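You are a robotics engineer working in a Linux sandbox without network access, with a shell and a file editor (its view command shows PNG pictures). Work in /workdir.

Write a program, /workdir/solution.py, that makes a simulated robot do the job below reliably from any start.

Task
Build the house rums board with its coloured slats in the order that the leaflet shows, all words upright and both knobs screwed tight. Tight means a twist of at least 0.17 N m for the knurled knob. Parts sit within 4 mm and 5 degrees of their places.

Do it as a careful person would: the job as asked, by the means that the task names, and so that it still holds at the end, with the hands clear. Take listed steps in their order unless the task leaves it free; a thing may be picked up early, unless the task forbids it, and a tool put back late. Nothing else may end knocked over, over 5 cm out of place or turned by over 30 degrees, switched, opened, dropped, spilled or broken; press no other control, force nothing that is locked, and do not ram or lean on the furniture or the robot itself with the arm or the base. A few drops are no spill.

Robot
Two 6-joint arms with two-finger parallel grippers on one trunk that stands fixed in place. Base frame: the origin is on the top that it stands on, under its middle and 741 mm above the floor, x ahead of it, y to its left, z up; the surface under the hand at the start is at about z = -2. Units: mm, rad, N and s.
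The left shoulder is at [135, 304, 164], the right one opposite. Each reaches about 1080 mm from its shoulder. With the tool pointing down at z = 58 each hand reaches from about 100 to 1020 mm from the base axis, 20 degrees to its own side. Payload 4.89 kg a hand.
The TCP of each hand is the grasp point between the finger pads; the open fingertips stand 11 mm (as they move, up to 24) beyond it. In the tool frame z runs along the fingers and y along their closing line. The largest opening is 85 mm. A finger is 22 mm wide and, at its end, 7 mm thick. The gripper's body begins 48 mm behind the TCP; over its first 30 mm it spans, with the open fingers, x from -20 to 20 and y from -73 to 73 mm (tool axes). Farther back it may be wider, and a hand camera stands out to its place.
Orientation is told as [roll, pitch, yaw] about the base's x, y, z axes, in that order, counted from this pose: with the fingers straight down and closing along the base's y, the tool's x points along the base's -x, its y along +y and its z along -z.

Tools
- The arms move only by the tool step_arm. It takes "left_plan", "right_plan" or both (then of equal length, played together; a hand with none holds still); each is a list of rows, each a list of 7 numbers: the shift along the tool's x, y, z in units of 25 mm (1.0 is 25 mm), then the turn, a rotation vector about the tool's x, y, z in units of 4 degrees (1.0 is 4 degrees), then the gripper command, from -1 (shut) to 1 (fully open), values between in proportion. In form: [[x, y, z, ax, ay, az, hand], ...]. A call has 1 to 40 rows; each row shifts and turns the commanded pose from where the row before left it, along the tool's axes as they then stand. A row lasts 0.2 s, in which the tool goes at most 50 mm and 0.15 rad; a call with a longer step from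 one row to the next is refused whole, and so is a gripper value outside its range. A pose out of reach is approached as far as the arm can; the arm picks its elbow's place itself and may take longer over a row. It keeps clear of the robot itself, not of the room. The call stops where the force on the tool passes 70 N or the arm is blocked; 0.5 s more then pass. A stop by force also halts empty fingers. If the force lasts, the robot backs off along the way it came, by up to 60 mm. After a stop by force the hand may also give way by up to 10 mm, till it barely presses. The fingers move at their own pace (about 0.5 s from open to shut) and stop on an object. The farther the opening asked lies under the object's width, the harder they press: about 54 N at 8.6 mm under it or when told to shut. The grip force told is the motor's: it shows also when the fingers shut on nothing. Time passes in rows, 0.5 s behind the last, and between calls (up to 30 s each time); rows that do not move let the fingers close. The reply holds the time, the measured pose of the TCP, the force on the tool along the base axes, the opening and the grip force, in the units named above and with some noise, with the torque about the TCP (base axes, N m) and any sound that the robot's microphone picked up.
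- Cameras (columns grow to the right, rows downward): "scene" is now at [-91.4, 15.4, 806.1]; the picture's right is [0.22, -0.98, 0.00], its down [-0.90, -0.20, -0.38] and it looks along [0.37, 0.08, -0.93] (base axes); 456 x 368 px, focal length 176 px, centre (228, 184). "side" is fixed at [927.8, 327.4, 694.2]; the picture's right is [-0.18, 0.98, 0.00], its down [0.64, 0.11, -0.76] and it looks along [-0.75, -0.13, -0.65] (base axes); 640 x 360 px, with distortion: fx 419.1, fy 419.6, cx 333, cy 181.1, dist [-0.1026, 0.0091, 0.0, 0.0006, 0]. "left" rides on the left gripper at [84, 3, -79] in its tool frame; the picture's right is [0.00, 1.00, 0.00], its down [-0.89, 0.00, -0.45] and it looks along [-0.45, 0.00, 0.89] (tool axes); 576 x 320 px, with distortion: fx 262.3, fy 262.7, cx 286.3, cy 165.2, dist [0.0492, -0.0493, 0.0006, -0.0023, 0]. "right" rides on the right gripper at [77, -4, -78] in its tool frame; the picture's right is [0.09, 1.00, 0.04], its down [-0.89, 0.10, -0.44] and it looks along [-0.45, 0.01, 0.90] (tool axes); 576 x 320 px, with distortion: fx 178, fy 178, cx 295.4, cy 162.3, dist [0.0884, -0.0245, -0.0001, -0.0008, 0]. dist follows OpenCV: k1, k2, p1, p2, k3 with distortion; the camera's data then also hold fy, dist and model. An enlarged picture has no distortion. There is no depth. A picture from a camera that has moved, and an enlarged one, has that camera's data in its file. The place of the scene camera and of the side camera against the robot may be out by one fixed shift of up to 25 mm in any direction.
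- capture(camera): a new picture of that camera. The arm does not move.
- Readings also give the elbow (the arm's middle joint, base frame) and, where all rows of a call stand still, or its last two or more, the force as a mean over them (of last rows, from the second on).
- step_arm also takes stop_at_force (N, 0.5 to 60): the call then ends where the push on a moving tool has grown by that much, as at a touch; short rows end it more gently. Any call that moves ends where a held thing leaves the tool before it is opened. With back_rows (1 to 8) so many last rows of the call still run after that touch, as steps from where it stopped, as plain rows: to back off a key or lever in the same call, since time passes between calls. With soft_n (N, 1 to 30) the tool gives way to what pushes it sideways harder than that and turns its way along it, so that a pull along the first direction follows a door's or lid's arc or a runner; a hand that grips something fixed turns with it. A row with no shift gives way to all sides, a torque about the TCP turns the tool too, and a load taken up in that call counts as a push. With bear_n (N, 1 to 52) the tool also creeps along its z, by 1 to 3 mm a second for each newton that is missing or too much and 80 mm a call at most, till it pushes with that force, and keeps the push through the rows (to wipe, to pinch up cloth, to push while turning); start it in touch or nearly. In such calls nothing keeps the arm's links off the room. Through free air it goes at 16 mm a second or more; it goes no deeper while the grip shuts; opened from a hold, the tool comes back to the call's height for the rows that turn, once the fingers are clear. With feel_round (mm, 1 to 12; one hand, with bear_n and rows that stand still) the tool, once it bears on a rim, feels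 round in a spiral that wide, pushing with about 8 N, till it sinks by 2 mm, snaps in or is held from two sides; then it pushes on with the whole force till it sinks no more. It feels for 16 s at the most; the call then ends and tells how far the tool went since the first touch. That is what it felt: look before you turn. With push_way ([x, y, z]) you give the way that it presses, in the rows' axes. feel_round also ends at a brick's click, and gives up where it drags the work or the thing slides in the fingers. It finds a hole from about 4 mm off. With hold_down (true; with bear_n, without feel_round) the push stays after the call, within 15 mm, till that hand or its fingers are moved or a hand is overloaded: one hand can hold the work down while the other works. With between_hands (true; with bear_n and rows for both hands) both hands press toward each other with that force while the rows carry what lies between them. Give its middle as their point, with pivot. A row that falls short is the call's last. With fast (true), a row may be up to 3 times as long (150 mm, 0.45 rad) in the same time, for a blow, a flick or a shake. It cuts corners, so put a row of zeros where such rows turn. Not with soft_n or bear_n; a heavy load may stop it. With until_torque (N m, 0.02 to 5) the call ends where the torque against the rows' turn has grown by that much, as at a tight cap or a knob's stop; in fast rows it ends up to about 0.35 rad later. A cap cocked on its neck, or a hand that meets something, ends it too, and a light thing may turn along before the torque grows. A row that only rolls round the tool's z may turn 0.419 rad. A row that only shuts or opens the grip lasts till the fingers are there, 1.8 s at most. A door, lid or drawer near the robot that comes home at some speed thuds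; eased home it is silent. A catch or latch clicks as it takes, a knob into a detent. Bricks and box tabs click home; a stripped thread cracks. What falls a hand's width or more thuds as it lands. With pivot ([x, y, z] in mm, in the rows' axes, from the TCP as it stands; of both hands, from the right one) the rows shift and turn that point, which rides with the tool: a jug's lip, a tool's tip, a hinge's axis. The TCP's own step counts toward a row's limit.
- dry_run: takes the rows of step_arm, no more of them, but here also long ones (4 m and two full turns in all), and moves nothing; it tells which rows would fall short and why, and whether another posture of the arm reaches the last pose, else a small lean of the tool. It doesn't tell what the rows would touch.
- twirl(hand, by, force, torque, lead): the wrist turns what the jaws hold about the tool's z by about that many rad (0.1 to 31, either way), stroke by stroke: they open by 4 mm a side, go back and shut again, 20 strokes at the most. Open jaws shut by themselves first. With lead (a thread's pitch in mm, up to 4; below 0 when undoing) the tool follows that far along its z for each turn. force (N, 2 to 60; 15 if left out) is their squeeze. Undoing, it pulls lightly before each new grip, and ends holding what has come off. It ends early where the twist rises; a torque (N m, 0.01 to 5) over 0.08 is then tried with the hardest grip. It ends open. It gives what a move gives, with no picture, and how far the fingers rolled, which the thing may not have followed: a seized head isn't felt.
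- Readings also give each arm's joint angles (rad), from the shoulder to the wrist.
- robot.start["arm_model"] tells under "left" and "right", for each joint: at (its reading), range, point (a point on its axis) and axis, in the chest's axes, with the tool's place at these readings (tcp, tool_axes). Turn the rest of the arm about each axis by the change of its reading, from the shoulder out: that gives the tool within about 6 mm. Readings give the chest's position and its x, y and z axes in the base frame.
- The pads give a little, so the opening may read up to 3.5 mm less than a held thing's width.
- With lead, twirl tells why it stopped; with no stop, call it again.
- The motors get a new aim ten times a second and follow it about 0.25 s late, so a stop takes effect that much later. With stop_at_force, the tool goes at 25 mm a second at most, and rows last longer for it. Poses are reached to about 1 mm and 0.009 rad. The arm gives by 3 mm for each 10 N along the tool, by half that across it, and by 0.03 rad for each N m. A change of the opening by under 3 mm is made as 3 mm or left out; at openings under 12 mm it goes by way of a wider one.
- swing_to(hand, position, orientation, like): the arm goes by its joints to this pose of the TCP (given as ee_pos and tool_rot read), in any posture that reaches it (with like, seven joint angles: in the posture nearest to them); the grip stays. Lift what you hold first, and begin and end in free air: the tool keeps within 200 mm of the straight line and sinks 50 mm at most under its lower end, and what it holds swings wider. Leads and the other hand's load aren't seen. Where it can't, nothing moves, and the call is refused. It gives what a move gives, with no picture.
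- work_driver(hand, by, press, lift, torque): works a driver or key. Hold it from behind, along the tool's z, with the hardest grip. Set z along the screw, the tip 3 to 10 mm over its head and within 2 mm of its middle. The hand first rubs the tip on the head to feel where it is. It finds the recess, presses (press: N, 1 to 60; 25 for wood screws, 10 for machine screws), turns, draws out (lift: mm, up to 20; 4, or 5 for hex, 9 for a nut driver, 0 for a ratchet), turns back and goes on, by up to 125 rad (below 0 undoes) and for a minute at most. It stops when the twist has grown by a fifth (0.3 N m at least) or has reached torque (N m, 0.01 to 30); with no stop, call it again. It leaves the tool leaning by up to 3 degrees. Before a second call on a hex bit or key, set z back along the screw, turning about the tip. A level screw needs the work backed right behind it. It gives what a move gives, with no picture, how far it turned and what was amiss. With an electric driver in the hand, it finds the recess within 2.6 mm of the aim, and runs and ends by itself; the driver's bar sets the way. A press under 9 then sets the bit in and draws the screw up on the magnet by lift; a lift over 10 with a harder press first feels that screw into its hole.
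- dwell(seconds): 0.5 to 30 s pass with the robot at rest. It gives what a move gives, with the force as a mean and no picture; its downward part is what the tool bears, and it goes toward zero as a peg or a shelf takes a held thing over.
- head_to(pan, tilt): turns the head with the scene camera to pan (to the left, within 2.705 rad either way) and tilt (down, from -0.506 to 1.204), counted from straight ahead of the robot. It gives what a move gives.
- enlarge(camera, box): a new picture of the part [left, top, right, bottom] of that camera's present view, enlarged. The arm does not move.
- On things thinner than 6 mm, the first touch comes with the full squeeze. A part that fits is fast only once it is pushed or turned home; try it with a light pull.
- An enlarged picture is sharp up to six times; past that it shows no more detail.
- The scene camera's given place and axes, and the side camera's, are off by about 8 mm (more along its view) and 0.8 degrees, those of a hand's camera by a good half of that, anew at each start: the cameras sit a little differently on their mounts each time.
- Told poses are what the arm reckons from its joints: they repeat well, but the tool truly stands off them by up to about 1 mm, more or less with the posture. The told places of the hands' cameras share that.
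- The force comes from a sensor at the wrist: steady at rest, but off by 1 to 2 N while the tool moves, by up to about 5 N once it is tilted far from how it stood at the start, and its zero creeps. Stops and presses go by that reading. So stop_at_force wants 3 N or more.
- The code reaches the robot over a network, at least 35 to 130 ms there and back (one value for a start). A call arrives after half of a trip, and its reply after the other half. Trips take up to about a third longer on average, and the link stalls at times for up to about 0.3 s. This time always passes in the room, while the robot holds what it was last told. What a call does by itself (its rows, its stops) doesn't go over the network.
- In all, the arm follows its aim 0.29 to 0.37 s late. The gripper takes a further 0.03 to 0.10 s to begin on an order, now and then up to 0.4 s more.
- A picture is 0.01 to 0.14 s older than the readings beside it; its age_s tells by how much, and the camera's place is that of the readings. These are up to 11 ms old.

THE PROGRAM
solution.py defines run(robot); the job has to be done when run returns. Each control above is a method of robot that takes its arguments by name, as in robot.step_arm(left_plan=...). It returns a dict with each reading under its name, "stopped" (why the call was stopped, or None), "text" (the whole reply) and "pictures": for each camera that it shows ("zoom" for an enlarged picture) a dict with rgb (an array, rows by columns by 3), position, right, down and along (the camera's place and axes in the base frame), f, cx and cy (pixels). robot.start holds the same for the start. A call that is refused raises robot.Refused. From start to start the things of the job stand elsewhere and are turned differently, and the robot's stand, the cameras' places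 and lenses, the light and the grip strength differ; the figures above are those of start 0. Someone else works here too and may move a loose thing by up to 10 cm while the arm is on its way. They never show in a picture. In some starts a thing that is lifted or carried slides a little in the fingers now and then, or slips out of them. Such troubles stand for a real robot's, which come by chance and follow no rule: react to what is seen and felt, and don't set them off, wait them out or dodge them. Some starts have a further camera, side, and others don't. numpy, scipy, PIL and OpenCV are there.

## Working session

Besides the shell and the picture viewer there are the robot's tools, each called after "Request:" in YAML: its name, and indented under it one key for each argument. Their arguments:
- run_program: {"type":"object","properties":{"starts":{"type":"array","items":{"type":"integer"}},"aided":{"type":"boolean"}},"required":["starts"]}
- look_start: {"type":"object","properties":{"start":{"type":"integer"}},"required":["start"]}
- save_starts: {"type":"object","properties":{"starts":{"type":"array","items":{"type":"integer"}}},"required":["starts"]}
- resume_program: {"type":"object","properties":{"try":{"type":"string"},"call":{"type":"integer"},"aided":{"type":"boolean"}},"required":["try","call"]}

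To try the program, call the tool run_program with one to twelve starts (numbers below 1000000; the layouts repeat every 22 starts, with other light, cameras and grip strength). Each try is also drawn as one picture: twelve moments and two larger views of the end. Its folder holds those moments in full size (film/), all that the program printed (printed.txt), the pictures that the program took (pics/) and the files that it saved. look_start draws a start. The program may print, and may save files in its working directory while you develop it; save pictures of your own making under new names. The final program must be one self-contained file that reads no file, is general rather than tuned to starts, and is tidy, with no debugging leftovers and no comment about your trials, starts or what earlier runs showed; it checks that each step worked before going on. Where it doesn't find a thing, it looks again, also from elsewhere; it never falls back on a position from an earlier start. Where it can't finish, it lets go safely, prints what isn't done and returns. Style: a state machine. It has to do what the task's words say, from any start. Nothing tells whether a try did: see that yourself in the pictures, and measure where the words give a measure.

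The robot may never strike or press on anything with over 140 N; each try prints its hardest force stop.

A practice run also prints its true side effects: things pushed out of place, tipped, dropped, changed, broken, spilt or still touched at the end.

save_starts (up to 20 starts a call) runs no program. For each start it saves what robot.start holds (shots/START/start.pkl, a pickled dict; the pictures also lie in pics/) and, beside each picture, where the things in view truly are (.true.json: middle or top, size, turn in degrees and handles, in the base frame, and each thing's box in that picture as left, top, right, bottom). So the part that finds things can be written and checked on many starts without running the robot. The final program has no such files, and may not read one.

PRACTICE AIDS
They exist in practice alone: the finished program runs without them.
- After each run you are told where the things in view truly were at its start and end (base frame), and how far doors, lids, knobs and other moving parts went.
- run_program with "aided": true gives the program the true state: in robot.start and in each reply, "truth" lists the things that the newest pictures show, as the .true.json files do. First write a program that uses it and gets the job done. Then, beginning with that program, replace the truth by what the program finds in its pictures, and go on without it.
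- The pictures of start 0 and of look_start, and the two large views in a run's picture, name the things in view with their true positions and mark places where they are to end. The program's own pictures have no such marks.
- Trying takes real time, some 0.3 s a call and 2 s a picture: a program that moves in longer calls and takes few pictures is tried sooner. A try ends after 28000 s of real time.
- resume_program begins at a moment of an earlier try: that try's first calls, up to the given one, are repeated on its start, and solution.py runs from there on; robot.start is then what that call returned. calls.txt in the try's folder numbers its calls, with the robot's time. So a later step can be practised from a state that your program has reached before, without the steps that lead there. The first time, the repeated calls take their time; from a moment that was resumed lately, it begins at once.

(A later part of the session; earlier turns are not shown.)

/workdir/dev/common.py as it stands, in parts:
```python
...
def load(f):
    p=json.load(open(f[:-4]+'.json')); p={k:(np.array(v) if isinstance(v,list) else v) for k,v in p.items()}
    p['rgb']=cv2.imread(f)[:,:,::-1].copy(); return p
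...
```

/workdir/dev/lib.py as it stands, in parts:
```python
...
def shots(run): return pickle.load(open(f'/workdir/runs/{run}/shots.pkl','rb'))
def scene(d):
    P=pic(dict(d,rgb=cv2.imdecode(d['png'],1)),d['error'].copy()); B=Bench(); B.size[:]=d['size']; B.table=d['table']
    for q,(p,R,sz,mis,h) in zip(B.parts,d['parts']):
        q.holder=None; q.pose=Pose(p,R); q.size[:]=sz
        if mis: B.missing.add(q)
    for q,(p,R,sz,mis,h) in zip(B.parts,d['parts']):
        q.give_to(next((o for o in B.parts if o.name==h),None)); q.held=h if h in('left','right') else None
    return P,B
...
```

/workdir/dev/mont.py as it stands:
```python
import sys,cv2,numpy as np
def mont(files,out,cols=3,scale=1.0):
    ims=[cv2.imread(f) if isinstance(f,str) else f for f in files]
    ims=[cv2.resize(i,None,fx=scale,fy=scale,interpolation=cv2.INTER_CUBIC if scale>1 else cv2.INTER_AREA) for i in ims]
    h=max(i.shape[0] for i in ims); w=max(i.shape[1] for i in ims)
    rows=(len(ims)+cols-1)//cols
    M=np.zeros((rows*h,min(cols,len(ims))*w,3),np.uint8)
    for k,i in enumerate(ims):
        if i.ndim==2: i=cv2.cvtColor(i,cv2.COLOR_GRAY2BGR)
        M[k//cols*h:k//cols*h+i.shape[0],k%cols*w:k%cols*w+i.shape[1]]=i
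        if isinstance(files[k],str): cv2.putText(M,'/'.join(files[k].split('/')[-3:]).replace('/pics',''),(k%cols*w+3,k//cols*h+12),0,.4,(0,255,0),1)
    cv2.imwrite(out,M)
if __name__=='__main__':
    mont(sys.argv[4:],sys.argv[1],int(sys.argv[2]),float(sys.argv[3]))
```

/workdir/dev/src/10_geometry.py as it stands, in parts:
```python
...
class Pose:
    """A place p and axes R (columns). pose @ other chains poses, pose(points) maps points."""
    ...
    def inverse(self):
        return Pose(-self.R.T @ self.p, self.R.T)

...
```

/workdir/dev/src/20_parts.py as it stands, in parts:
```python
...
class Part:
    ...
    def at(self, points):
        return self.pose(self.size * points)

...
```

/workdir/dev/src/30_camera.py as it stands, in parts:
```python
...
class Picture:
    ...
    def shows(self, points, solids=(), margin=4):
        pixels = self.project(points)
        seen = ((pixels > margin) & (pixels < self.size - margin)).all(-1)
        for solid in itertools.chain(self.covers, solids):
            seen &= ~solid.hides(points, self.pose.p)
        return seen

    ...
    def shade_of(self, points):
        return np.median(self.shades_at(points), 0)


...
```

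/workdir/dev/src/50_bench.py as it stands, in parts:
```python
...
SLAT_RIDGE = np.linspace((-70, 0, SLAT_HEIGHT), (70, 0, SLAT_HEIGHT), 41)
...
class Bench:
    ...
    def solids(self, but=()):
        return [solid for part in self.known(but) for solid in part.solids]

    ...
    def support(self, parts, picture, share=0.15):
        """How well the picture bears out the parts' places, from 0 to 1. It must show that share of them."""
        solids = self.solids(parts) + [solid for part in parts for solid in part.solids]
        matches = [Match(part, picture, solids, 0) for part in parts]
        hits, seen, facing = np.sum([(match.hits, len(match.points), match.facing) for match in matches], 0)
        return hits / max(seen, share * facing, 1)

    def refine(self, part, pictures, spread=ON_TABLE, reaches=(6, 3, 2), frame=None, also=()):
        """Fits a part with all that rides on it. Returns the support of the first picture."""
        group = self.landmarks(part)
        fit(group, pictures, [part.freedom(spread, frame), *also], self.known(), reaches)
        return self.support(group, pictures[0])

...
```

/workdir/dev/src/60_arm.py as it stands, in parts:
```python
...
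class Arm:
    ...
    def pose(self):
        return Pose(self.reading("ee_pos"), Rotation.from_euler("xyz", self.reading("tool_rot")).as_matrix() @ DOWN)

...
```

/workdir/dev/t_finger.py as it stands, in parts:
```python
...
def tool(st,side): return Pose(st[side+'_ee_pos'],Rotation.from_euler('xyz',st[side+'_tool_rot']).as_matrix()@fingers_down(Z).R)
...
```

Request:
run_program:
  starts: [108,200,201,202,203,204,205,206,207,208,209,210]
  aided: true

```text
start 108: the program ran to its end; ended at 108 s after 59 calls; force stops 0; side effects: none; picture: runs/041_start108/film.png
truly, at the start (base frame, mm): board foot middle [212.0, -18.0, 15.0], turned -90.0 degrees; grooved post middle [185.0, -223.0, 111.0], turned 97.0 degrees; grooved post middle [254.0, -215.0, 111.0], turned -83.0 degrees; mint slat middle [312.0, 314.0, 16.0], turned -48.0 degrees; coffee slat middle [281.0, 286.0, 16.0], turned -48.0 degrees; coconut slat middle [375.0, 372.0, 16.0], turned 132.0 degrees; banana slat middle [343.0, 343.0, 16.0], turned -48.0 degrees; hibiscus slat middle [250.0, 257.0, 16.0], turned -48.0 degrees; title rail middle [4.0, 173.0, 9.0], turned 71.0 degrees; knurled knob middle [367.0, -242.0, 4.0], turned -124.0 degrees; knurled knob middle [91.0, 9.0, 4.0], turned 127.0 degrees; leaflet middle [551.0, 26.0, 129.0], turned -100.0 degrees; slat block middle [312.0, 314.0, 3.0], turned -48.0 degrees
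truly, at the end (base frame, mm): board foot middle [212.0, -18.0, 15.0], turned -90.0 degrees; grooved post middle [185.0, -223.0, 111.0], turned 97.0 degrees; grooved post middle [254.0, -215.0, 111.0], turned -83.0 degrees; mint slat middle [312.0, 314.0, 16.0], turned -48.0 degrees; coffee slat middle [281.0, 286.0, 16.0], turned -48.0 degrees; coconut slat middle [375.0, 372.0, 16.0], turned 132.0 degrees; banana slat middle [343.0, 343.0, 16.0], turned -48.0 degrees; hibiscus slat middle [250.0, 257.0, 16.0], turned -48.0 degrees; title rail middle [4.0, 173.0, 9.0], turned 71.0 degrees; knurled knob middle [367.0, -242.0, 4.0], turned -124.0 degrees; knurled knob middle [91.0, 9.0, 4.0], turned 127.0 degrees
order [0, 1, 2, 3, 4] slat:7 slat:7 slat:7 slat:7 slat:8 knob:missing
calls 59 t 97 real 255 cpu 43

start 200: the program ran to its end; ended at 108 s after 59 calls; force stops 0; side effects: none; picture: runs/041_start200/film.png
truly, at the start (base frame, mm): board foot middle [364.0, 14.0, 13.0], turned -79.0 degrees; grooved post middle [399.0, -293.0, 111.0], turned 104.0 degrees; grooved post middle [468.0, -276.0, 111.0], turned 102.0 degrees; mint slat middle [374.0, 248.0, 14.0], turned 84.0 degrees; hibiscus slat middle [246.0, 261.0, 14.0], turned 84.0 degrees; coconut slat middle [289.0, 257.0, 14.0], turned 84.0 degrees; banana slat middle [332.0, 253.0, 14.0], turned -96.0 degrees; coffee slat middle [203.0, 265.0, 14.0], turned -96.0 degrees; title rail middle [170.0, -246.0, 7.0], turned -89.0 degrees; knurled knob middle [529.0, 48.0, 2.0], turned -67.0 degrees; knurled knob middle [539.0, -55.0, 2.0], turned 23.0 degrees; leaflet middle [704.0, 57.0, 115.0], turned -91.0 degrees; post block middle [433.0, -285.0, 10.0], turned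 -76.0 degrees; slat block middle [289.0, 257.0, 0.0], turned -96.0 degrees
truly, at the end (base frame, mm): board foot middle [364.0, 14.0, 13.0], turned -79.0 degrees; grooved post middle [399.0, -293.0, 111.0], turned 104.0 degrees; grooved post middle [468.0, -276.0, 111.0], turned 102.0 degrees; mint slat middle [374.0, 248.0, 14.0], turned 84.0 degrees; hibiscus slat middle [246.0, 261.0, 14.0], turned 84.0 degrees; coconut slat middle [289.0, 257.0, 14.0], turned 84.0 degrees; banana slat middle [332.0, 253.0, 14.0], turned -96.0 degrees; coffee slat middle [203.0, 265.0, 14.0], turned -96.0 degrees; title rail middle [170.0, -246.0, 7.0], turned -89.0 degrees; knurled knob middle [529.0, 48.0, 2.0], turned -67.0 degrees; knurled knob middle [539.0, -55.0, 2.0], turned 23.0 degrees
order [0, 1, 2, 3, 4]
calls 59 t 97 real 250 cpu 43

start 201: the program ran to its end; ended at 113 s after 59 calls; force stops 0; side effects: none; picture: runs/041_start201/film.png
truly, at the start (base frame, mm): board foot middle [396.0, 71.0, 17.0], turned 41.0 degrees; grooved post middle [309.0, -211.0, 112.0], turned 116.0 degrees; grooved post middle [371.0, -180.0, 112.0], turned -64.0 degrees; mint slat middle [382.0, 378.0, 18.0], turned 78.0 degrees; hibiscus slat middle [341.0, 386.0, 18.0], turned 78.0 degrees; coconut slat middle [464.0, 360.0, 18.0], turned 78.0 degrees; banana slat middle [423.0, 369.0, 18.0], turned -102.0 degrees; coffee slat middle [300.0, 395.0, 18.0], turned -102.0 degrees; title rail middle [123.0, 186.0, 11.0], turned 93.0 degrees; knurled knob middle [215.0, -58.0, 6.0], turned -175.0 degrees; knurled knob middle [287.0, -61.0, 6.0], turned -150.0 degrees; leaflet middle [659.0, 167.0, 121.0], turned -87.0 degrees; post block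 middle [340.0, -195.0, 14.0], turned -64.0 degrees; slat block middle [382.0, 378.0, 4.0], turned -102.0 degrees
truly, at the end (base frame, mm): board foot middle [396.0, 71.0, 17.0], turned 41.0 degrees; grooved post middle [309.0, -211.0, 112.0], turned 116.0 degrees; grooved post middle [371.0, -180.0, 112.0], turned -64.0 degrees; mint slat middle [382.0, 378.0, 18.0], turned 78.0 degrees; hibiscus slat middle [341.0, 386.0, 18.0], turned 78.0 degrees; coconut slat middle [464.0, 360.0, 18.0], turned 78.0 degrees; banana slat middle [423.0, 369.0, 18.0], turned -102.0 degrees; coffee slat middle [300.0, 395.0, 18.0], turned -102.0 degrees; title rail middle [123.0, 186.0, 11.0], turned 93.0 degrees; knurled knob middle [215.0, -58.0, 6.0], turned -175.0 degrees; knurled knob middle [287.0, -61.0, 6.0], turned -150.0 degrees
order [0, 1, 2, 3, 4]
calls 59 t 101 real 248 cpu 42

start 202: the program ran to its end; ended at 111 s after 59 calls; force stops 0; side effects: none; picture: runs/041_start202/film.png
truly, at the start (base frame, mm): board foot middle [330.0, 96.0, 18.0], turned -68.0 degrees; grooved post middle [351.0, -161.0, 117.0], turned 98.0 degrees; grooved post middle [422.0, -151.0, 117.0], turned -82.0 degrees; mint slat middle [422.0, 422.0, 19.0], turned -80.0 degrees; coffee slat middle [465.0, 429.0, 19.0], turned -80.0 degrees; coconut slat middle [378.0, 414.0, 19.0], turned 100.0 degrees; banana slat middle [335.0, 407.0, 19.0], turned -80.0 degrees; hibiscus slat middle [292.0, 399.0, 19.0], turned -80.0 degrees; title rail middle [127.0, 82.0, 12.0], turned 62.0 degrees; knurled knob middle [184.0, -153.0, 7.0], turned -152.0 degrees; knurled knob middle [507.0, 129.0, 7.0], turned -177.0 degrees; leaflet middle [662.0, 66.0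, 124.0], turned -89.0 degrees; post block middle [386.0, -156.0, 15.0], turned -82.0 degrees; slat block middle [378.0, 414.0, 5.0], turned -80.0 degrees
truly, at the end (base frame, mm): board foot middle [330.0, 96.0, 18.0], turned -68.0 degrees; grooved post middle [351.0, -161.0, 117.0], turned 98.0 degrees; grooved post middle [422.0, -151.0, 117.0], turned -82.0 degrees; mint slat middle [422.0, 422.0, 19.0], turned -80.0 degrees; coffee slat middle [465.0, 429.0, 19.0], turned -80.0 degrees; coconut slat middle [378.0, 414.0, 19.0], turned 100.0 degrees; banana slat middle [335.0, 407.0, 19.0], turned -80.0 degrees; hibiscus slat middle [292.0, 399.0, 19.0], turned -80.0 degrees; title rail middle [127.0, 82.0, 12.0], turned 62.0 degrees; knurled knob middle [184.0, -153.0, 7.0], turned -152.0 degrees; knurled knob middle [507.0, 129.0, 7.0], turned -177.0 degrees
order [0, 1, 2, 3, 4]
calls 59 t 99 real 255 cpu 43

start 203: the program ran to its end; ended at 106 s after 59 calls; force stops 0; side effects: none; picture: runs/041_start203/film.png
truly, at the start (base frame, mm): board foot middle [170.0, 25.0, 17.0], turned -93.0 degrees; grooved post middle [346.0, -120.0, 118.0], turned 49.0 degrees; grooved post middle [401.0, -167.0, 118.0], turned -131.0 degrees; banana slat middle [289.0, 303.0, 18.0], turned 97.0 degrees; coffee slat middle [333.0, 308.0, 18.0], turned 97.0 degrees; coconut slat middle [201.0, 293.0, 18.0], turned 97.0 degrees; hibiscus slat middle [245.0, 298.0, 18.0], turned 97.0 degrees; mint slat middle [377.0, 313.0, 18.0], turned 97.0 degrees; title rail middle [402.0, 44.0, 11.0], turned -101.0 degrees; knurled knob middle [213.0, -367.0, 5.0], turned 69.0 degrees; knurled knob middle [347.0, -299.0, 5.0], turned 84.0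 degrees; leaflet middle [632.0, -58.0, 123.0], turned -92.0 degrees; post block middle [373.0, -143.0, 14.0], turned -131.0 degrees; slat block middle [289.0, 303.0, 4.0], turned -83.0 degrees
truly, at the end (base frame, mm): board foot middle [170.0, 25.0, 17.0], turned -93.0 degrees; grooved post middle [346.0, -120.0, 118.0], turned 49.0 degrees; grooved post middle [401.0, -167.0, 118.0], turned -131.0 degrees; banana slat middle [289.0, 303.0, 18.0], turned 97.0 degrees; coffee slat middle [333.0, 308.0, 18.0], turned 97.0 degrees; coconut slat middle [201.0, 293.0, 18.0], turned 97.0 degrees; hibiscus slat middle [245.0, 298.0, 18.0], turned 97.0 degrees; mint slat middle [377.0, 313.0, 18.0], turned 97.0 degrees; title rail middle [402.0, 44.0, 11.0], turned -101.0 degrees; knurled knob middle [213.0, -367.0, 5.0], turned 69.0 degrees; knurled knob middle [347.0, -299.0, 5.0], turned 84.0 degrees
order [0, 1, 2, 3, 4]
calls 59 t 95 real 250 cpu 42

start 204: the program ran to its end; ended at 106 s after 59 calls; force stops 0; side effects: none; picture: runs/041_start204/film.png
truly, at the start (base frame, mm): board foot middle [358.0, 99.0, 19.0], turned -87.0 degrees; grooved post middle [125.0, -171.0, 116.0], turned 74.0 degrees; grooved post middle [193.0, -191.0, 116.0], turned -106.0 degrees; banana slat middle [393.0, 386.0, 20.0], turned 95.0 degrees; coffee slat middle [307.0, 379.0, 20.0], turned 95.0 degrees; coconut slat middle [221.0, 371.0, 20.0], turned -85.0 degrees; hibiscus slat middle [264.0, 375.0, 20.0], turned 95.0 degrees; mint slat middle [350.0, 382.0, 20.0], turned -85.0 degrees; title rail middle [83.0, 138.0, 13.0], turned 146.0 degrees; knurled knob middle [353.0, -183.0, 7.0], turned -82.0 degrees; knurled knob middle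 [416.0, -56.0, 7.0], turned -71.0 degrees; leaflet middle [589.0, 113.0, 133.0], turned -93.0 degrees; slat block middle [307.0, 379.0, 6.0], turned -85.0 degrees; post block middle [159.0, -181.0, 16.0], turned -106.0 degrees
truly, at the end (base frame, mm): board foot middle [358.0, 99.0, 19.0], turned -87.0 degrees; grooved post middle [125.0, -171.0, 116.0], turned 74.0 degrees; grooved post middle [193.0, -191.0, 116.0], turned -106.0 degrees; banana slat middle [393.0, 386.0, 20.0], turned 95.0 degrees; coffee slat middle [307.0, 379.0, 20.0], turned 95.0 degrees; coconut slat middle [221.0, 371.0, 20.0], turned -85.0 degrees; hibiscus slat middle [264.0, 375.0, 20.0], turned 95.0 degrees; mint slat middle [350.0, 382.0, 20.0], turned -85.0 degrees; title rail middle [83.0, 138.0, 13.0], turned 146.0 degrees; knurled knob middle [353.0, -183.0, 7.0], turned -82.0 degrees; knurled knob middle [416.0, -56.0, 7.0], turned -71.0 degrees
order [0, 1, 2, 3, 4]
calls 59 t 94 real 235 cpu 42

start 205: the program ran to its end; ended at 109 s after 59 calls; force stops 0; side effects: none; picture: runs/041_start205/film.png
truly, at the start (base frame, mm): board foot middle [380.0, -54.0, 18.0], turned -117.0 degrees; grooved post middle [199.0, -316.0, 115.0], turned 83.0 degrees; grooved post middle [269.0, -325.0, 115.0], turned -97.0 degrees; coffee slat middle [411.0, 175.0, 19.0], turned -126.0 degrees; mint slat middle [307.0, 251.0, 19.0], turned -126.0 degrees; hibiscus slat middle [272.0, 276.0, 19.0], turned -126.0 degrees; coconut slat middle [342.0, 225.0, 19.0], turned 54.0 degrees; banana slat middle [376.0, 200.0, 19.0], turned -126.0 degrees; title rail middle [211.0, -87.0, 12.0], turned -87.0 degrees; knurled knob middle [341.0, -294.0, 7.0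], turned 48.0 degrees; knurled knob middle [145.0, -124.0, 7.0], turned -99.0 degrees; leaflet middle [660.0, -19.0, 121.0], turned -96.0 degrees; slat block middle [342.0, 225.0, 5.0], turned -126.0 degrees
truly, at the end (base frame, mm): board foot middle [380.0, -54.0, 18.0], turned -117.0 degrees; grooved post middle [199.0, -316.0, 115.0], turned 83.0 degrees; grooved post middle [269.0, -325.0, 115.0], turned -97.0 degrees; coffee slat middle [411.0, 175.0, 19.0], turned -126.0 degrees; mint slat middle [307.0, 251.0, 19.0], turned -126.0 degrees; hibiscus slat middle [272.0, 276.0, 19.0], turned -126.0 degrees; coconut slat middle [342.0, 225.0, 19.0], turned 54.0 degrees; banana slat middle [376.0, 200.0, 19.0], turned -126.0 degrees; title rail middle [211.0, -87.0, 12.0], turned -87.0 degrees; knurled knob middle [341.0, -294.0, 7.0], turned 48.0 degrees; knurled knob middle [145.0, -124.0, 7.0], turned -99.0 degrees
order [0, 1, 2, 3, 4]
calls 59 t 98 real 261 cpu 43

start 206: the program ran to its end; ended at 107 s after 59 calls; force stops 0; side effects: none; picture: runs/041_start206/film.png
truly, at the start (base frame, mm): board foot middle [421.0, 142.0, 19.0], turned -120.0 degrees; grooved post middle [213.0, -94.0, 116.0], turned 75.0 degrees; grooved post middle [281.0, -112.0, 116.0], turned -105.0 degrees; coffee slat middle [386.0, 393.0, 20.0], turned 62.0 degrees; coconut slat middle [424.0, 373.0, 20.0], turned -118.0 degrees; mint slat middle [272.0, 454.0, 20.0], turned 62.0 degrees; hibiscus slat middle [310.0, 434.0, 20.0], turned 62.0 degrees; banana slat middle [348.0, 413.0, 20.0], turned -118.0 degrees; title rail middle [200.0, 134.0, 13.0], turned -77.0 degrees; knurled knob middle [369.0, -37.0, 8.0], turned 1.0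 degrees; knurled knob middle [382.0, -215.0, 8.0], turned 58.0 degrees; leaflet middle [673.0, 148.0, 133.0], turned -98.0 degrees; slat block middle [348.0, 413.0, 6.0], turned -118.0 degrees; post block middle [247.0, -103.0, 16.0], turned -105.0 degrees
truly, at the end (base frame, mm): board foot middle [421.0, 142.0, 19.0], turned -120.0 degrees; grooved post middle [213.0, -94.0, 116.0], turned 75.0 degrees; grooved post middle [281.0, -112.0, 116.0], turned -105.0 degrees; coffee slat middle [386.0, 393.0, 20.0], turned 62.0 degrees; coconut slat middle [424.0, 373.0, 20.0], turned -118.0 degrees; mint slat middle [272.0, 454.0, 20.0], turned 62.0 degrees; hibiscus slat middle [310.0, 434.0, 20.0], turned 62.0 degrees; banana slat middle [348.0, 413.0, 20.0], turned -118.0 degrees; title rail middle [200.0, 134.0, 13.0], turned -77.0 degrees; knurled knob middle [369.0, -37.0, 8.0], turned 1.0 degrees; knurled knob middle [382.0, -215.0, 8.0], turned 58.0 degrees
order [0, 1, 2, 3, 4]
calls 59 t 96 real 230 cpu 42

start 207: the program ran to its end; ended at 108 s after 59 calls; force stops 0; side effects: none; picture: runs/041_start207/film.png
truly, at the start (base frame, mm): board foot middle [358.0, 0.0, 13.0], turned 77.0 degrees; grooved post middle [339.0, -280.0, 107.0], turned 132.0 degrees; grooved post middle [390.0, -235.0, 107.0], turned -48.0 degrees; banana slat middle [217.0, 220.0, 14.0], turned 81.0 degrees; coffee slat middle [135.0, 233.0, 14.0], turned -99.0 degrees; coconut slat middle [94.0, 239.0, 14.0], turned -99.0 degrees; mint slat middle [53.0, 246.0, 14.0], turned 81.0 degrees; hibiscus slat middle [176.0, 226.0, 14.0], turned -99.0 degrees; title rail middle [167.0, 7.0, 7.0], turned -46.0 degrees; knurled knob middle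 [121.0, -243.0, 2.0], turned -10.0 degrees; knurled knob middle [356.0, -160.0, 2.0], turned -149.0 degrees; leaflet middle [621.0, 0.0, 118.0], turned -84.0 degrees; post block middle [364.0, -257.0, 10.0], turned -48.0 degrees
truly, at the end (base frame, mm): board foot middle [358.0, 0.0, 13.0], turned 77.0 degrees; grooved post middle [339.0, -280.0, 107.0], turned 132.0 degrees; grooved post middle [390.0, -235.0, 107.0], turned -48.0 degrees; banana slat middle [217.0, 220.0, 14.0], turned 81.0 degrees; coffee slat middle [135.0, 233.0, 14.0], turned -99.0 degrees; coconut slat middle [94.0, 239.0, 14.0], turned -99.0 degrees; mint slat middle [53.0, 246.0, 14.0], turned 81.0 degrees; hibiscus slat middle [176.0, 226.0, 14.0], turned -99.0 degrees; title rail middle [167.0, 7.0, 7.0], turned -46.0 degrees; knurled knob middle [121.0, -243.0, 2.0], turned -10.0 degrees; knurled knob middle [356.0, -160.0, 2.0], turned -149.0 degrees
order [0, 1, 2, 3, 4]
calls 59 t 97 real 252 cpu 42

start 208: the program ran to its end; ended at 112 s after 59 calls; force stops 0; side effects: none; picture: runs/041_start208/film.png
truly, at the start (base frame, mm): board foot middle [387.0, -94.0, 13.0], turned -137.0 degrees; grooved post middle [414.0, -416.0, 114.0], turned -58.0 degrees; grooved post middle [476.0, -380.0, 114.0], turned -60.0 degrees; mint slat middle [387.0, 185.0, 14.0], turned -97.0 degrees; hibiscus slat middle [211.0, 207.0, 14.0], turned -97.0 degrees; coconut slat middle [343.0, 190.0, 14.0], turned -97.0 degrees; banana slat middle [299.0, 196.0, 14.0], turned -97.0 degrees; coffee slat middle [255.0, 201.0, 14.0], turned 83.0 degrees; title rail middle [92.0, -159.0, 7.0], turned -124.0 degrees; knurled knob middle [234.0, -94.0, 2.0],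 turned 168.0 degrees; knurled knob middle [341.0, -255.0, 2.0], turned 13.0 degrees; leaflet middle [665.0, -65.0, 129.0], turned -89.0 degrees; post block middle [445.0, -398.0, 10.0], turned -60.0 degrees; slat block middle [299.0, 196.0, 0.0], turned -97.0 degrees
truly, at the end (base frame, mm): board foot middle [387.0, -94.0, 13.0], turned -137.0 degrees; grooved post middle [414.0, -416.0, 114.0], turned -58.0 degrees; grooved post middle [476.0, -380.0, 114.0], turned -60.0 degrees; mint slat middle [387.0, 185.0, 14.0], turned -97.0 degrees; hibiscus slat middle [211.0, 207.0, 14.0], turned -97.0 degrees; coconut slat middle [343.0, 190.0, 14.0], turned -97.0 degrees; banana slat middle [299.0, 196.0, 14.0], turned -97.0 degrees; coffee slat middle [255.0, 201.0, 14.0], turned 83.0 degrees; title rail middle [92.0, -159.0, 7.0], turned -124.0 degrees; knurled knob middle [234.0, -94.0, 2.0], turned 168.0 degrees; knurled knob middle [341.0, -255.0, 2.0], turned 13.0 degrees
order [0, 1, 2, 3, 4]
calls 59 t 100 real 251 cpu 42

start 209: the program ran to its end; ended at 105 s after 59 calls; force stops 0; side effects: none; picture: runs/041_start209/film.png
truly, at the start (base frame, mm): board foot middle [286.0, 76.0, 14.0], turned -177.0 degrees; grooved post middle [223.0, -247.0, 113.0], turned 90.0 degrees; grooved post middle [295.0, -247.0, 113.0], turned -90.0 degrees; coffee slat middle [122.0, 250.0, 15.0], turned -74.0 degrees; hibiscus slat middle [164.0, 262.0, 15.0], turned 106.0 degrees; coconut slat middle [249.0, 286.0, 15.0], turned 106.0 degrees; mint slat middle [80.0, 238.0, 15.0], turned 106.0 degrees; banana slat middle [206.0, 274.0, 15.0], turned -74.0 degrees; title rail middle [159.0, -83.0, 8.0], turned 161.0 degrees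; knurled knob middle [231.0, -152.0, 2.0], turned -103.0 degrees; knurled knob middle [106.0, -206.0, 2.0], turned 148.0 degrees; leaflet middle [551.0, -3.0, 130.0], turned -84.0 degrees
truly, at the end (base frame, mm): board foot middle [286.0, 76.0, 14.0], turned -177.0 degrees; grooved post middle [223.0, -247.0, 113.0], turned 90.0 degrees; grooved post middle [295.0, -247.0, 113.0], turned -90.0 degrees; coffee slat middle [122.0, 250.0, 15.0], turned -74.0 degrees; hibiscus slat middle [164.0, 262.0, 15.0], turned 106.0 degrees; coconut slat middle [249.0, 286.0, 15.0], turned 106.0 degrees; mint slat middle [80.0, 238.0, 15.0], turned 106.0 degrees; banana slat middle [206.0, 274.0, 15.0], turned -74.0 degrees; title rail middle [159.0, -83.0, 8.0], turned 161.0 degrees; knurled knob middle [231.0, -152.0, 2.0], turned -103.0 degrees; knurled knob middle [106.0, -206.0, 2.0], turned 148.0 degrees
order [0, 1, 2, 3, 4]
calls 59 t 94 real 238 cpu 43

start 210: the program ran to its end; ended at 108 s after 59 calls; force stops 0; side effects: none; picture: runs/041_start210/film.png
truly, at the start (base frame, mm): board foot middle [288.0, -2.0, 15.0], turned 88.0 degrees; grooved post middle [384.0, -135.0, 110.0], turned -92.0 degrees; grooved post middle [452.0, -134.0, 110.0], turned -89.0 degrees; hibiscus slat middle [267.0, 242.0, 16.0], turned 85.0 degrees; mint slat middle [184.0, 249.0, 16.0], turned 85.0 degrees; banana slat middle [350.0, 235.0, 16.0], turned 85.0 degrees; coconut slat middle [309.0, 239.0, 16.0], turned -95.0 degrees; coffee slat middle [226.0, 245.0, 16.0], turned -95.0 degrees; title rail middle [139.0, 30.0, 10.0], turned 80.0 degrees; knurled knob middle [463.0, 46.0, 4.0], turned -67.0 degrees; knurled knob middle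 [357.0, -244.0, 4.0], turned -140.0 degrees; leaflet middle [638.0, -25.0, 128.0], turned -96.0 degrees; post block middle [418.0, -134.0, 13.0], turned -89.0 degrees; slat block middle [267.0, 242.0, 3.0], turned -95.0 degrees
truly, at the end (base frame, mm): board foot middle [288.0, -2.0, 15.0], turned 88.0 degrees; grooved post middle [384.0, -135.0, 110.0], turned -92.0 degrees; grooved post middle [452.0, -134.0, 110.0], turned -89.0 degrees; hibiscus slat middle [267.0, 242.0, 16.0], turned 85.0 degrees; mint slat middle [184.0, 249.0, 16.0], turned 85.0 degrees; banana slat middle [350.0, 235.0, 16.0], turned 85.0 degrees; coconut slat middle [309.0, 239.0, 16.0], turned -95.0 degrees; coffee slat middle [226.0, 245.0, 16.0], turned -95.0 degrees; title rail middle [139.0, 30.0, 10.0], turned 80.0 degrees; knurled knob middle [463.0, 46.0, 4.0], turned -67.0 degrees; knurled knob middle [357.0, -244.0, 4.0], turned -140.0 degrees
order [0, 1, 2, 3, 4]
calls 59 t 97 real 243 cpu 42
```

```bash
cd /workdir; grep -v '#' runs/041_start108/log.txt | sed -n '/calibrate_head/,$p' | cut -c1-200; cat dev/sh.py
```

```text
== calibrate_head call 47 t 97
   search foot 0.77 moved [ -8.3 -21.8  -0. ] [ 0.   0.  -0.1] ERR [ -7.8 -21.5   0.5] yaw 0.4 tilt est 0.0 true 0 boar
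   refine foot 0.92 moved [ 0. -0. -0.] [ 0.  0. -0.] ERR [0.4 0.2 0.5] yaw 0.5 tilt est 0.0 true 0 boar
   search foot 0.92 moved [ 0. -0.  0.] [ 0.  0. -0.] ERR [0.4 0.2 0.5] yaw 0.5 tilt est 0.0 true 0 boar
== survey call 48 t 97
   refine foot 0.90 moved [-0.1 -0.   0. ] [0. 0. 0.] ERR [0.4 0.2 0.5] yaw 0.5 tilt est 0.0 true 0 boar
   find slat block 1.00 moved [305.1 310.7  -4.6] [  0.    0.  -47.4] 
   find post block 1.00 moved [10.1 22.7 -4.6] [0.  0.  0.5] 
   find rail 1.00 moved [  2.5 172.4  -4.6] [ 0.   0.  71.8] ERR [-1.   1.3  0.7] yaw 0.8 tilt est 0.0 true 0 titl
   find knob 1.00 moved [ 365.2 -238.8   -4.6] [0.  0.  0.1] ERR [-1.8  3.2 -1.8] yaw -55.9 tilt est 0.0 true 0 knur
   find knob 0.00 moved [0. 0. 0.] [0. 0. 0.] ERR [-91.   -9.    2.8] yaw 53.0 tilt est 0.0 true 0 knur
== locate call 55 t 97
== read call 55 t 97
   refine slat block 0.59 moved [0.2 0.6 0. ] [ 0.   0.  -0.1] 
== locate post 1 call 58 t 97
from lib import *
# sh.py cols scale run:n[,n..][r]   (r = raw)
ims=[]
for a in sys.argv[3:]:
    run,ns=a.split(':'); S=shots(run)
    for n in ns.split(','):
        raw=n.endswith('r'); d=[d for d in S if d['n']<=int(n.rstrip('r'))][-1]; P,B=scene(d)
        ims.append(overlay(P,[] if raw else B.known(),float(sys.argv[2]),text=f"{run} #{d['n']} {d['state']}"))
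mont(ims,'/workdir/dev/m.png',int(sys.argv[1]),1)
```

```bash
cd /workdir/dev && python3 sh.py 2 2 041_start108:58 041_start200:58
```

```text
(no output)
```

View /workdir/dev/m.png

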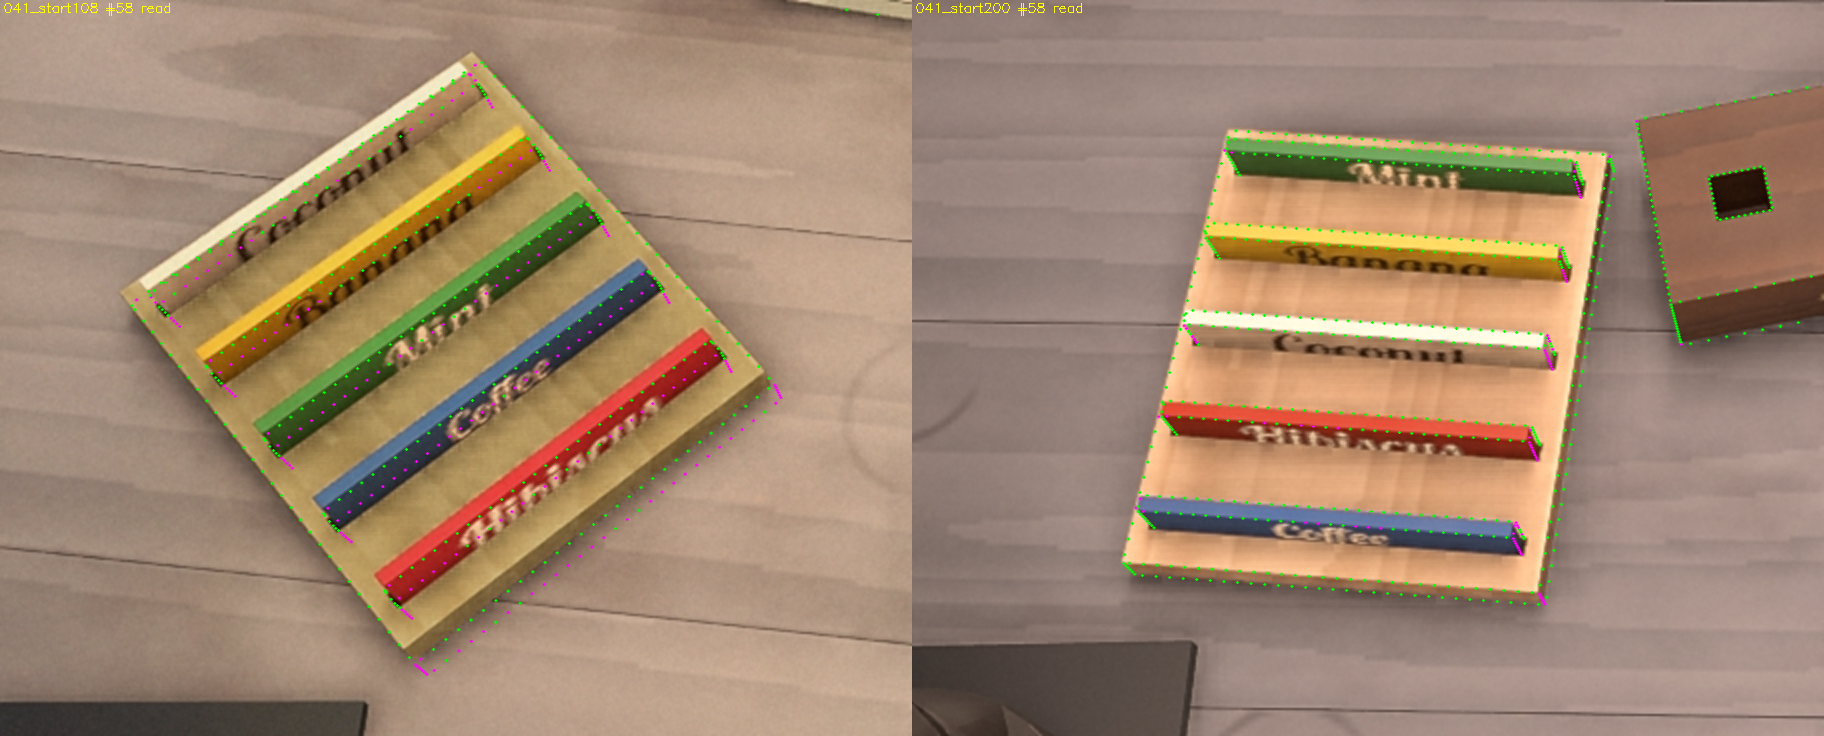

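```bash
cd /workdir/dev && cat > t_comb.py <<'E'
from lib import *
import os
TOP = np.array(list(itertools.product(range(-80, 81, 16), range(-100, 101, 8), [15.5])))
def shade(B, slat, P):
    ridge, top = slat.at(SLAT_RIDGE), B.slat_block.at(TOP)
    a = ridge[P.shows(ridge, B.solids([slat]))]; b = top[P.shows(top, B.solids([B.slat_block]))]
    if len(a) < 2 or len(b) < 2: return None
    return (P.shade_of(a) - P.shade_of(b))
out = []
for run in sorted(os.listdir('../runs')):
    if run[:3] not in ('031', '032', '034', '037', '039', '041') or not os.path.exists(f'../runs/{run}/shots.pkl'): continue
    S = shots(run); rd = [d for d in S if d['state'] == 'read']
    if not rd: continue
    P, B = scene(rd[-1]); blk = B.slat_block; s0 = B.refine(blk, [P]); base = blk.pose; row = []
    per = min(B.support([s], P) for s in B.slats); own = B.support([blk], P)
    best = (s0, base)
    for dy in (-43, -7, 7, 43):
        blk.pose = base @ Pose(dy * B.size[0] * Y); s = B.refine(blk, [P], reaches=(3, 2))
        row.append('%+.0f:%.2f/%.2f/%.2f' % ((base.inverse() @ blk.pose).p[1], s, min(B.support([q], P) for q in B.slats), B.support([blk], P)))
        best = max(best, (s, blk.pose), key=first)
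    blk.pose = best[1]
    hues = np.array([shade(B, s, P) for s in B.slats]); hand = []
    for d in S:
        if d['state'].startswith(('approach slat', 'grasp slat')) and d['dist'] is not None:
            P2, B2 = scene(d); tool = d['tools'][d['cam'] == 'left'][0]
            cand = [s for s in B2.slats if s.holder is B2.slat_block]
            if not cand: continue
            if B2.refine(B2.slat_block, [P2]) < 0.5: continue
            s = min(cand, key=lambda s: abs(s.pose.inverse()(tool + d['tools'][d['cam'] == 'left'][1][:, 2] * (tool[2] - 20))[1]))
            hand.append((d['n'], d['state'], B2.slats.index(s), shade(B2, s, P2)))
    out.append((run, hues, hand))
    print(run, '%.2f/%.2f/%.2f' % (s0, per, own), *row, flush=True)
pickle.dump(out, open('comb.pkl', 'wb'))
E
time python3 t_comb.py > comb.out 2>&1; sort -k2 comb.out | head -14; echo; python3 - <<'E'
import re,numpy as np
L=[l.split() for l in open('/workdir/dev/comb.out')]
T=np.array([[float(x) for x in l[1].split('/')] for l in L]); print(len(L),'true min',np.sort(T,0)[:4].T)
for name,sel in (('pitch',lambda d:abs(d)>25),('thick',lambda d:3<abs(d)<25)):
    W=np.array([[float(x) for x in e.split(':')[1].split('/')] for l in L for e in l[2:] if sel(float(e.split(':')[0]))]); print(name,len(W),np.sort(W,0)[-5:].T)
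E
```

```text
039_start86 0.57/0.46/0.68 -42:0.44/0.11/0.42 -6:0.46/0.42/0.42 +7:0.78/0.57/0.83 +42:0.44/0.11/0.42
034_start20 0.58/0.48/0.66 -42:0.43/0.07/0.36 -5:0.41/0.26/0.43 +7:0.84/0.79/0.88 +42:0.46/0.10/0.43
041_start108 0.59/0.47/0.68 -42:0.43/0.10/0.38 -6:0.41/0.30/0.44 +7:0.84/0.79/0.86 +42:0.47/0.11/0.48
031_start63 0.69/0.57/0.66 -45:0.61/0.32/0.45 -8:0.47/0.37/0.26 +7:0.45/0.35/0.41 +45:0.54/0.07/0.35
041_start204 0.71/0.49/0.73 -43:0.59/0.28/0.35 -6:0.44/0.34/0.55 +7:0.40/0.21/0.41 +43:0.55/0.17/0.33
041_start209 0.73/0.66/0.70 -44:0.59/0.22/0.39 -7:0.46/0.46/0.27 +7:0.45/0.40/0.42 +44:0.59/0.24/0.37
039_start80 0.74/0.60/0.72 -42:0.57/0.10/0.33 -7:0.45/0.43/0.35 +7:0.50/0.27/0.50 +42:0.56/0.21/0.34
034_start19 0.75/0.65/0.71 -45:0.63/0.19/0.51 -8:0.49/0.39/0.44 +7:0.48/0.43/0.43 +45:0.66/0.03/0.41
039_start85 0.75/0.66/0.72 -45:0.63/0.29/0.47 -8:0.51/0.35/0.47 +7:0.47/0.41/0.45 +45:0.58/0.07/0.39
032_start65 0.75/0.71/0.76 -42:0.60/0.23/0.49 -7:0.47/0.44/0.47 +7:0.47/0.44/0.42 +42:0.55/0.15/0.38
034_start1 0.75/0.72/0.70 -42:0.58/0.17/0.41 -7:0.47/0.44/0.50 +7:0.43/0.35/0.39 +42:0.61/0.09/0.49
031_start56 0.75/0.74/0.70 -42:0.55/0.19/0.34 -6:0.47/0.41/0.48 +7:0.50/0.40/0.49 +42:0.56/0.21/0.36
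037_start46 0.76/0.64/0.78 -43:0.58/0.18/0.40 -7:0.47/0.39/0.45 +7:0.46/0.36/0.49 +43:0.55/0.21/0.37
034_start2 0.76/0.64/0.78 -43:0.58/0.19/0.40 -7:0.48/0.40/0.45 +7:0.45/0.32/0.46 +43:0.55/0.20/0.37

69 true min [[0.57 0.58 0.59 0.69]
 [0.46 0.47 0.48 0.49]
 [0.66 0.66 0.68 0.68]]
pitch 138 [[0.68 0.68 0.69 0.69 0.69]
 [0.31 0.32 0.32 0.35 0.39]
 [0.57 0.58 0.58 0.6  0.62]]
thick 138 [[0.55 0.61 0.78 0.84 0.84]
 [0.49 0.52 0.57 0.79 0.79]
 [0.71 0.71 0.83 0.86 0.88]]
real	1m23.973s
user	1m17.047s
sys	0m1.667s
```

```bash
cd /workdir/dev && python3 - <<'E'
import pickle,numpy as np
np.set_printoptions(precision=2,suppress=True,linewidth=200)
O=pickle.load(open('comb.pkl','rb'))
for w in ((1,1,1),(.5,1,1),(.7,.7,1),(.3,1,1),(.5,.7,1.3),(1,.7,1.3)):
    R=[];none=0
    for run,h,hand in O:
        for n,st,i,s in hand:
            if s is None: none+=1; continue
            d=np.linalg.norm((h-s)*w,axis=1); R.append((d[i]/np.delete(d,i).min(),run,n,st,i,s,h))
    R.sort(key=lambda r:-r[0]); print(w,len(R),none,[round(float(r[0]),2) for r in R[:12]],np.median([r[0] for r in R]))
for r in R[:4]: print(*r)
E
```

```text
(1, 1, 1) 819 8 [0.95, 0.94, 0.86, 0.83, 0.82, 0.82, 0.82, 0.82, 0.81, 0.81, 0.8, 0.8] 0.22036565993936824
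(0.5, 1, 1) 819 8 [1.17, 0.79, 0.78, 0.74, 0.71, 0.71, 0.71, 0.7, 0.69, 0.67, 0.66, 0.61] 0.19292571594898794
(0.7, 0.7, 1) 819 8 [0.9, 0.83, 0.69, 0.69, 0.69, 0.69, 0.65, 0.64, 0.63, 0.63, 0.62, 0.61] 0.19912091247682556
(0.3, 1, 1) 819 8 [1.44, 0.86, 0.76, 0.75, 0.75, 0.74, 0.72, 0.69, 0.69, 0.69, 0.68, 0.63] 0.1829526195531492
(0.5, 0.7, 1.3) 819 8 [1.41, 0.77, 0.66, 0.58, 0.57, 0.57, 0.56, 0.56, 0.53, 0.53, 0.53, 0.52] 0.17709026894154314
(1, 0.7, 1.3) 819 8 [0.95, 0.94, 0.91, 0.87, 0.79, 0.78, 0.73, 0.73, 0.73, 0.73, 0.69, 0.69] 0.21505975536575972
0.9486650503359311 039_start86 193 grasp slat 3 4 [-0.   -0.47 -0.07] [[-0.28  0.46 -0.46]
 [-0.19 -1.15 -0.07]
 [-0.25 -0.46  0.46]
 [ 0.03  0.67  0.36]
 [ 0.47 -0.4  -0.01]]
0.9436064747053582 039_start86 192 grasp slat 3 4 [ 0.   -0.47 -0.08] [[-0.28  0.46 -0.46]
 [-0.19 -1.15 -0.07]
 [-0.25 -0.46  0.46]
 [ 0.03  0.67  0.36]
 [ 0.47 -0.4  -0.01]]
0.9085474614594837 031_start45 238 grasp slat 4 4 [-0.2   0.17  0.15] [[ 0.54 -0.44  0.02]
 [-0.25  0.64 -0.33]
 [-0.13 -1.01 -0.09]
 [-0.19 -0.43  0.38]
 [ 0.08  0.59  0.32]]
0.8719809084927325 039_start86 129 approach slat 1 2 [-0.27 -0.04  0.02] [[-0.28  0.46 -0.46]
 [-0.19 -1.15 -0.07]
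 [-0.25 -0.46  0.46]
 [ 0.03  0.67  0.36]
 [ 0.47 -0.4  -0.01]]
```

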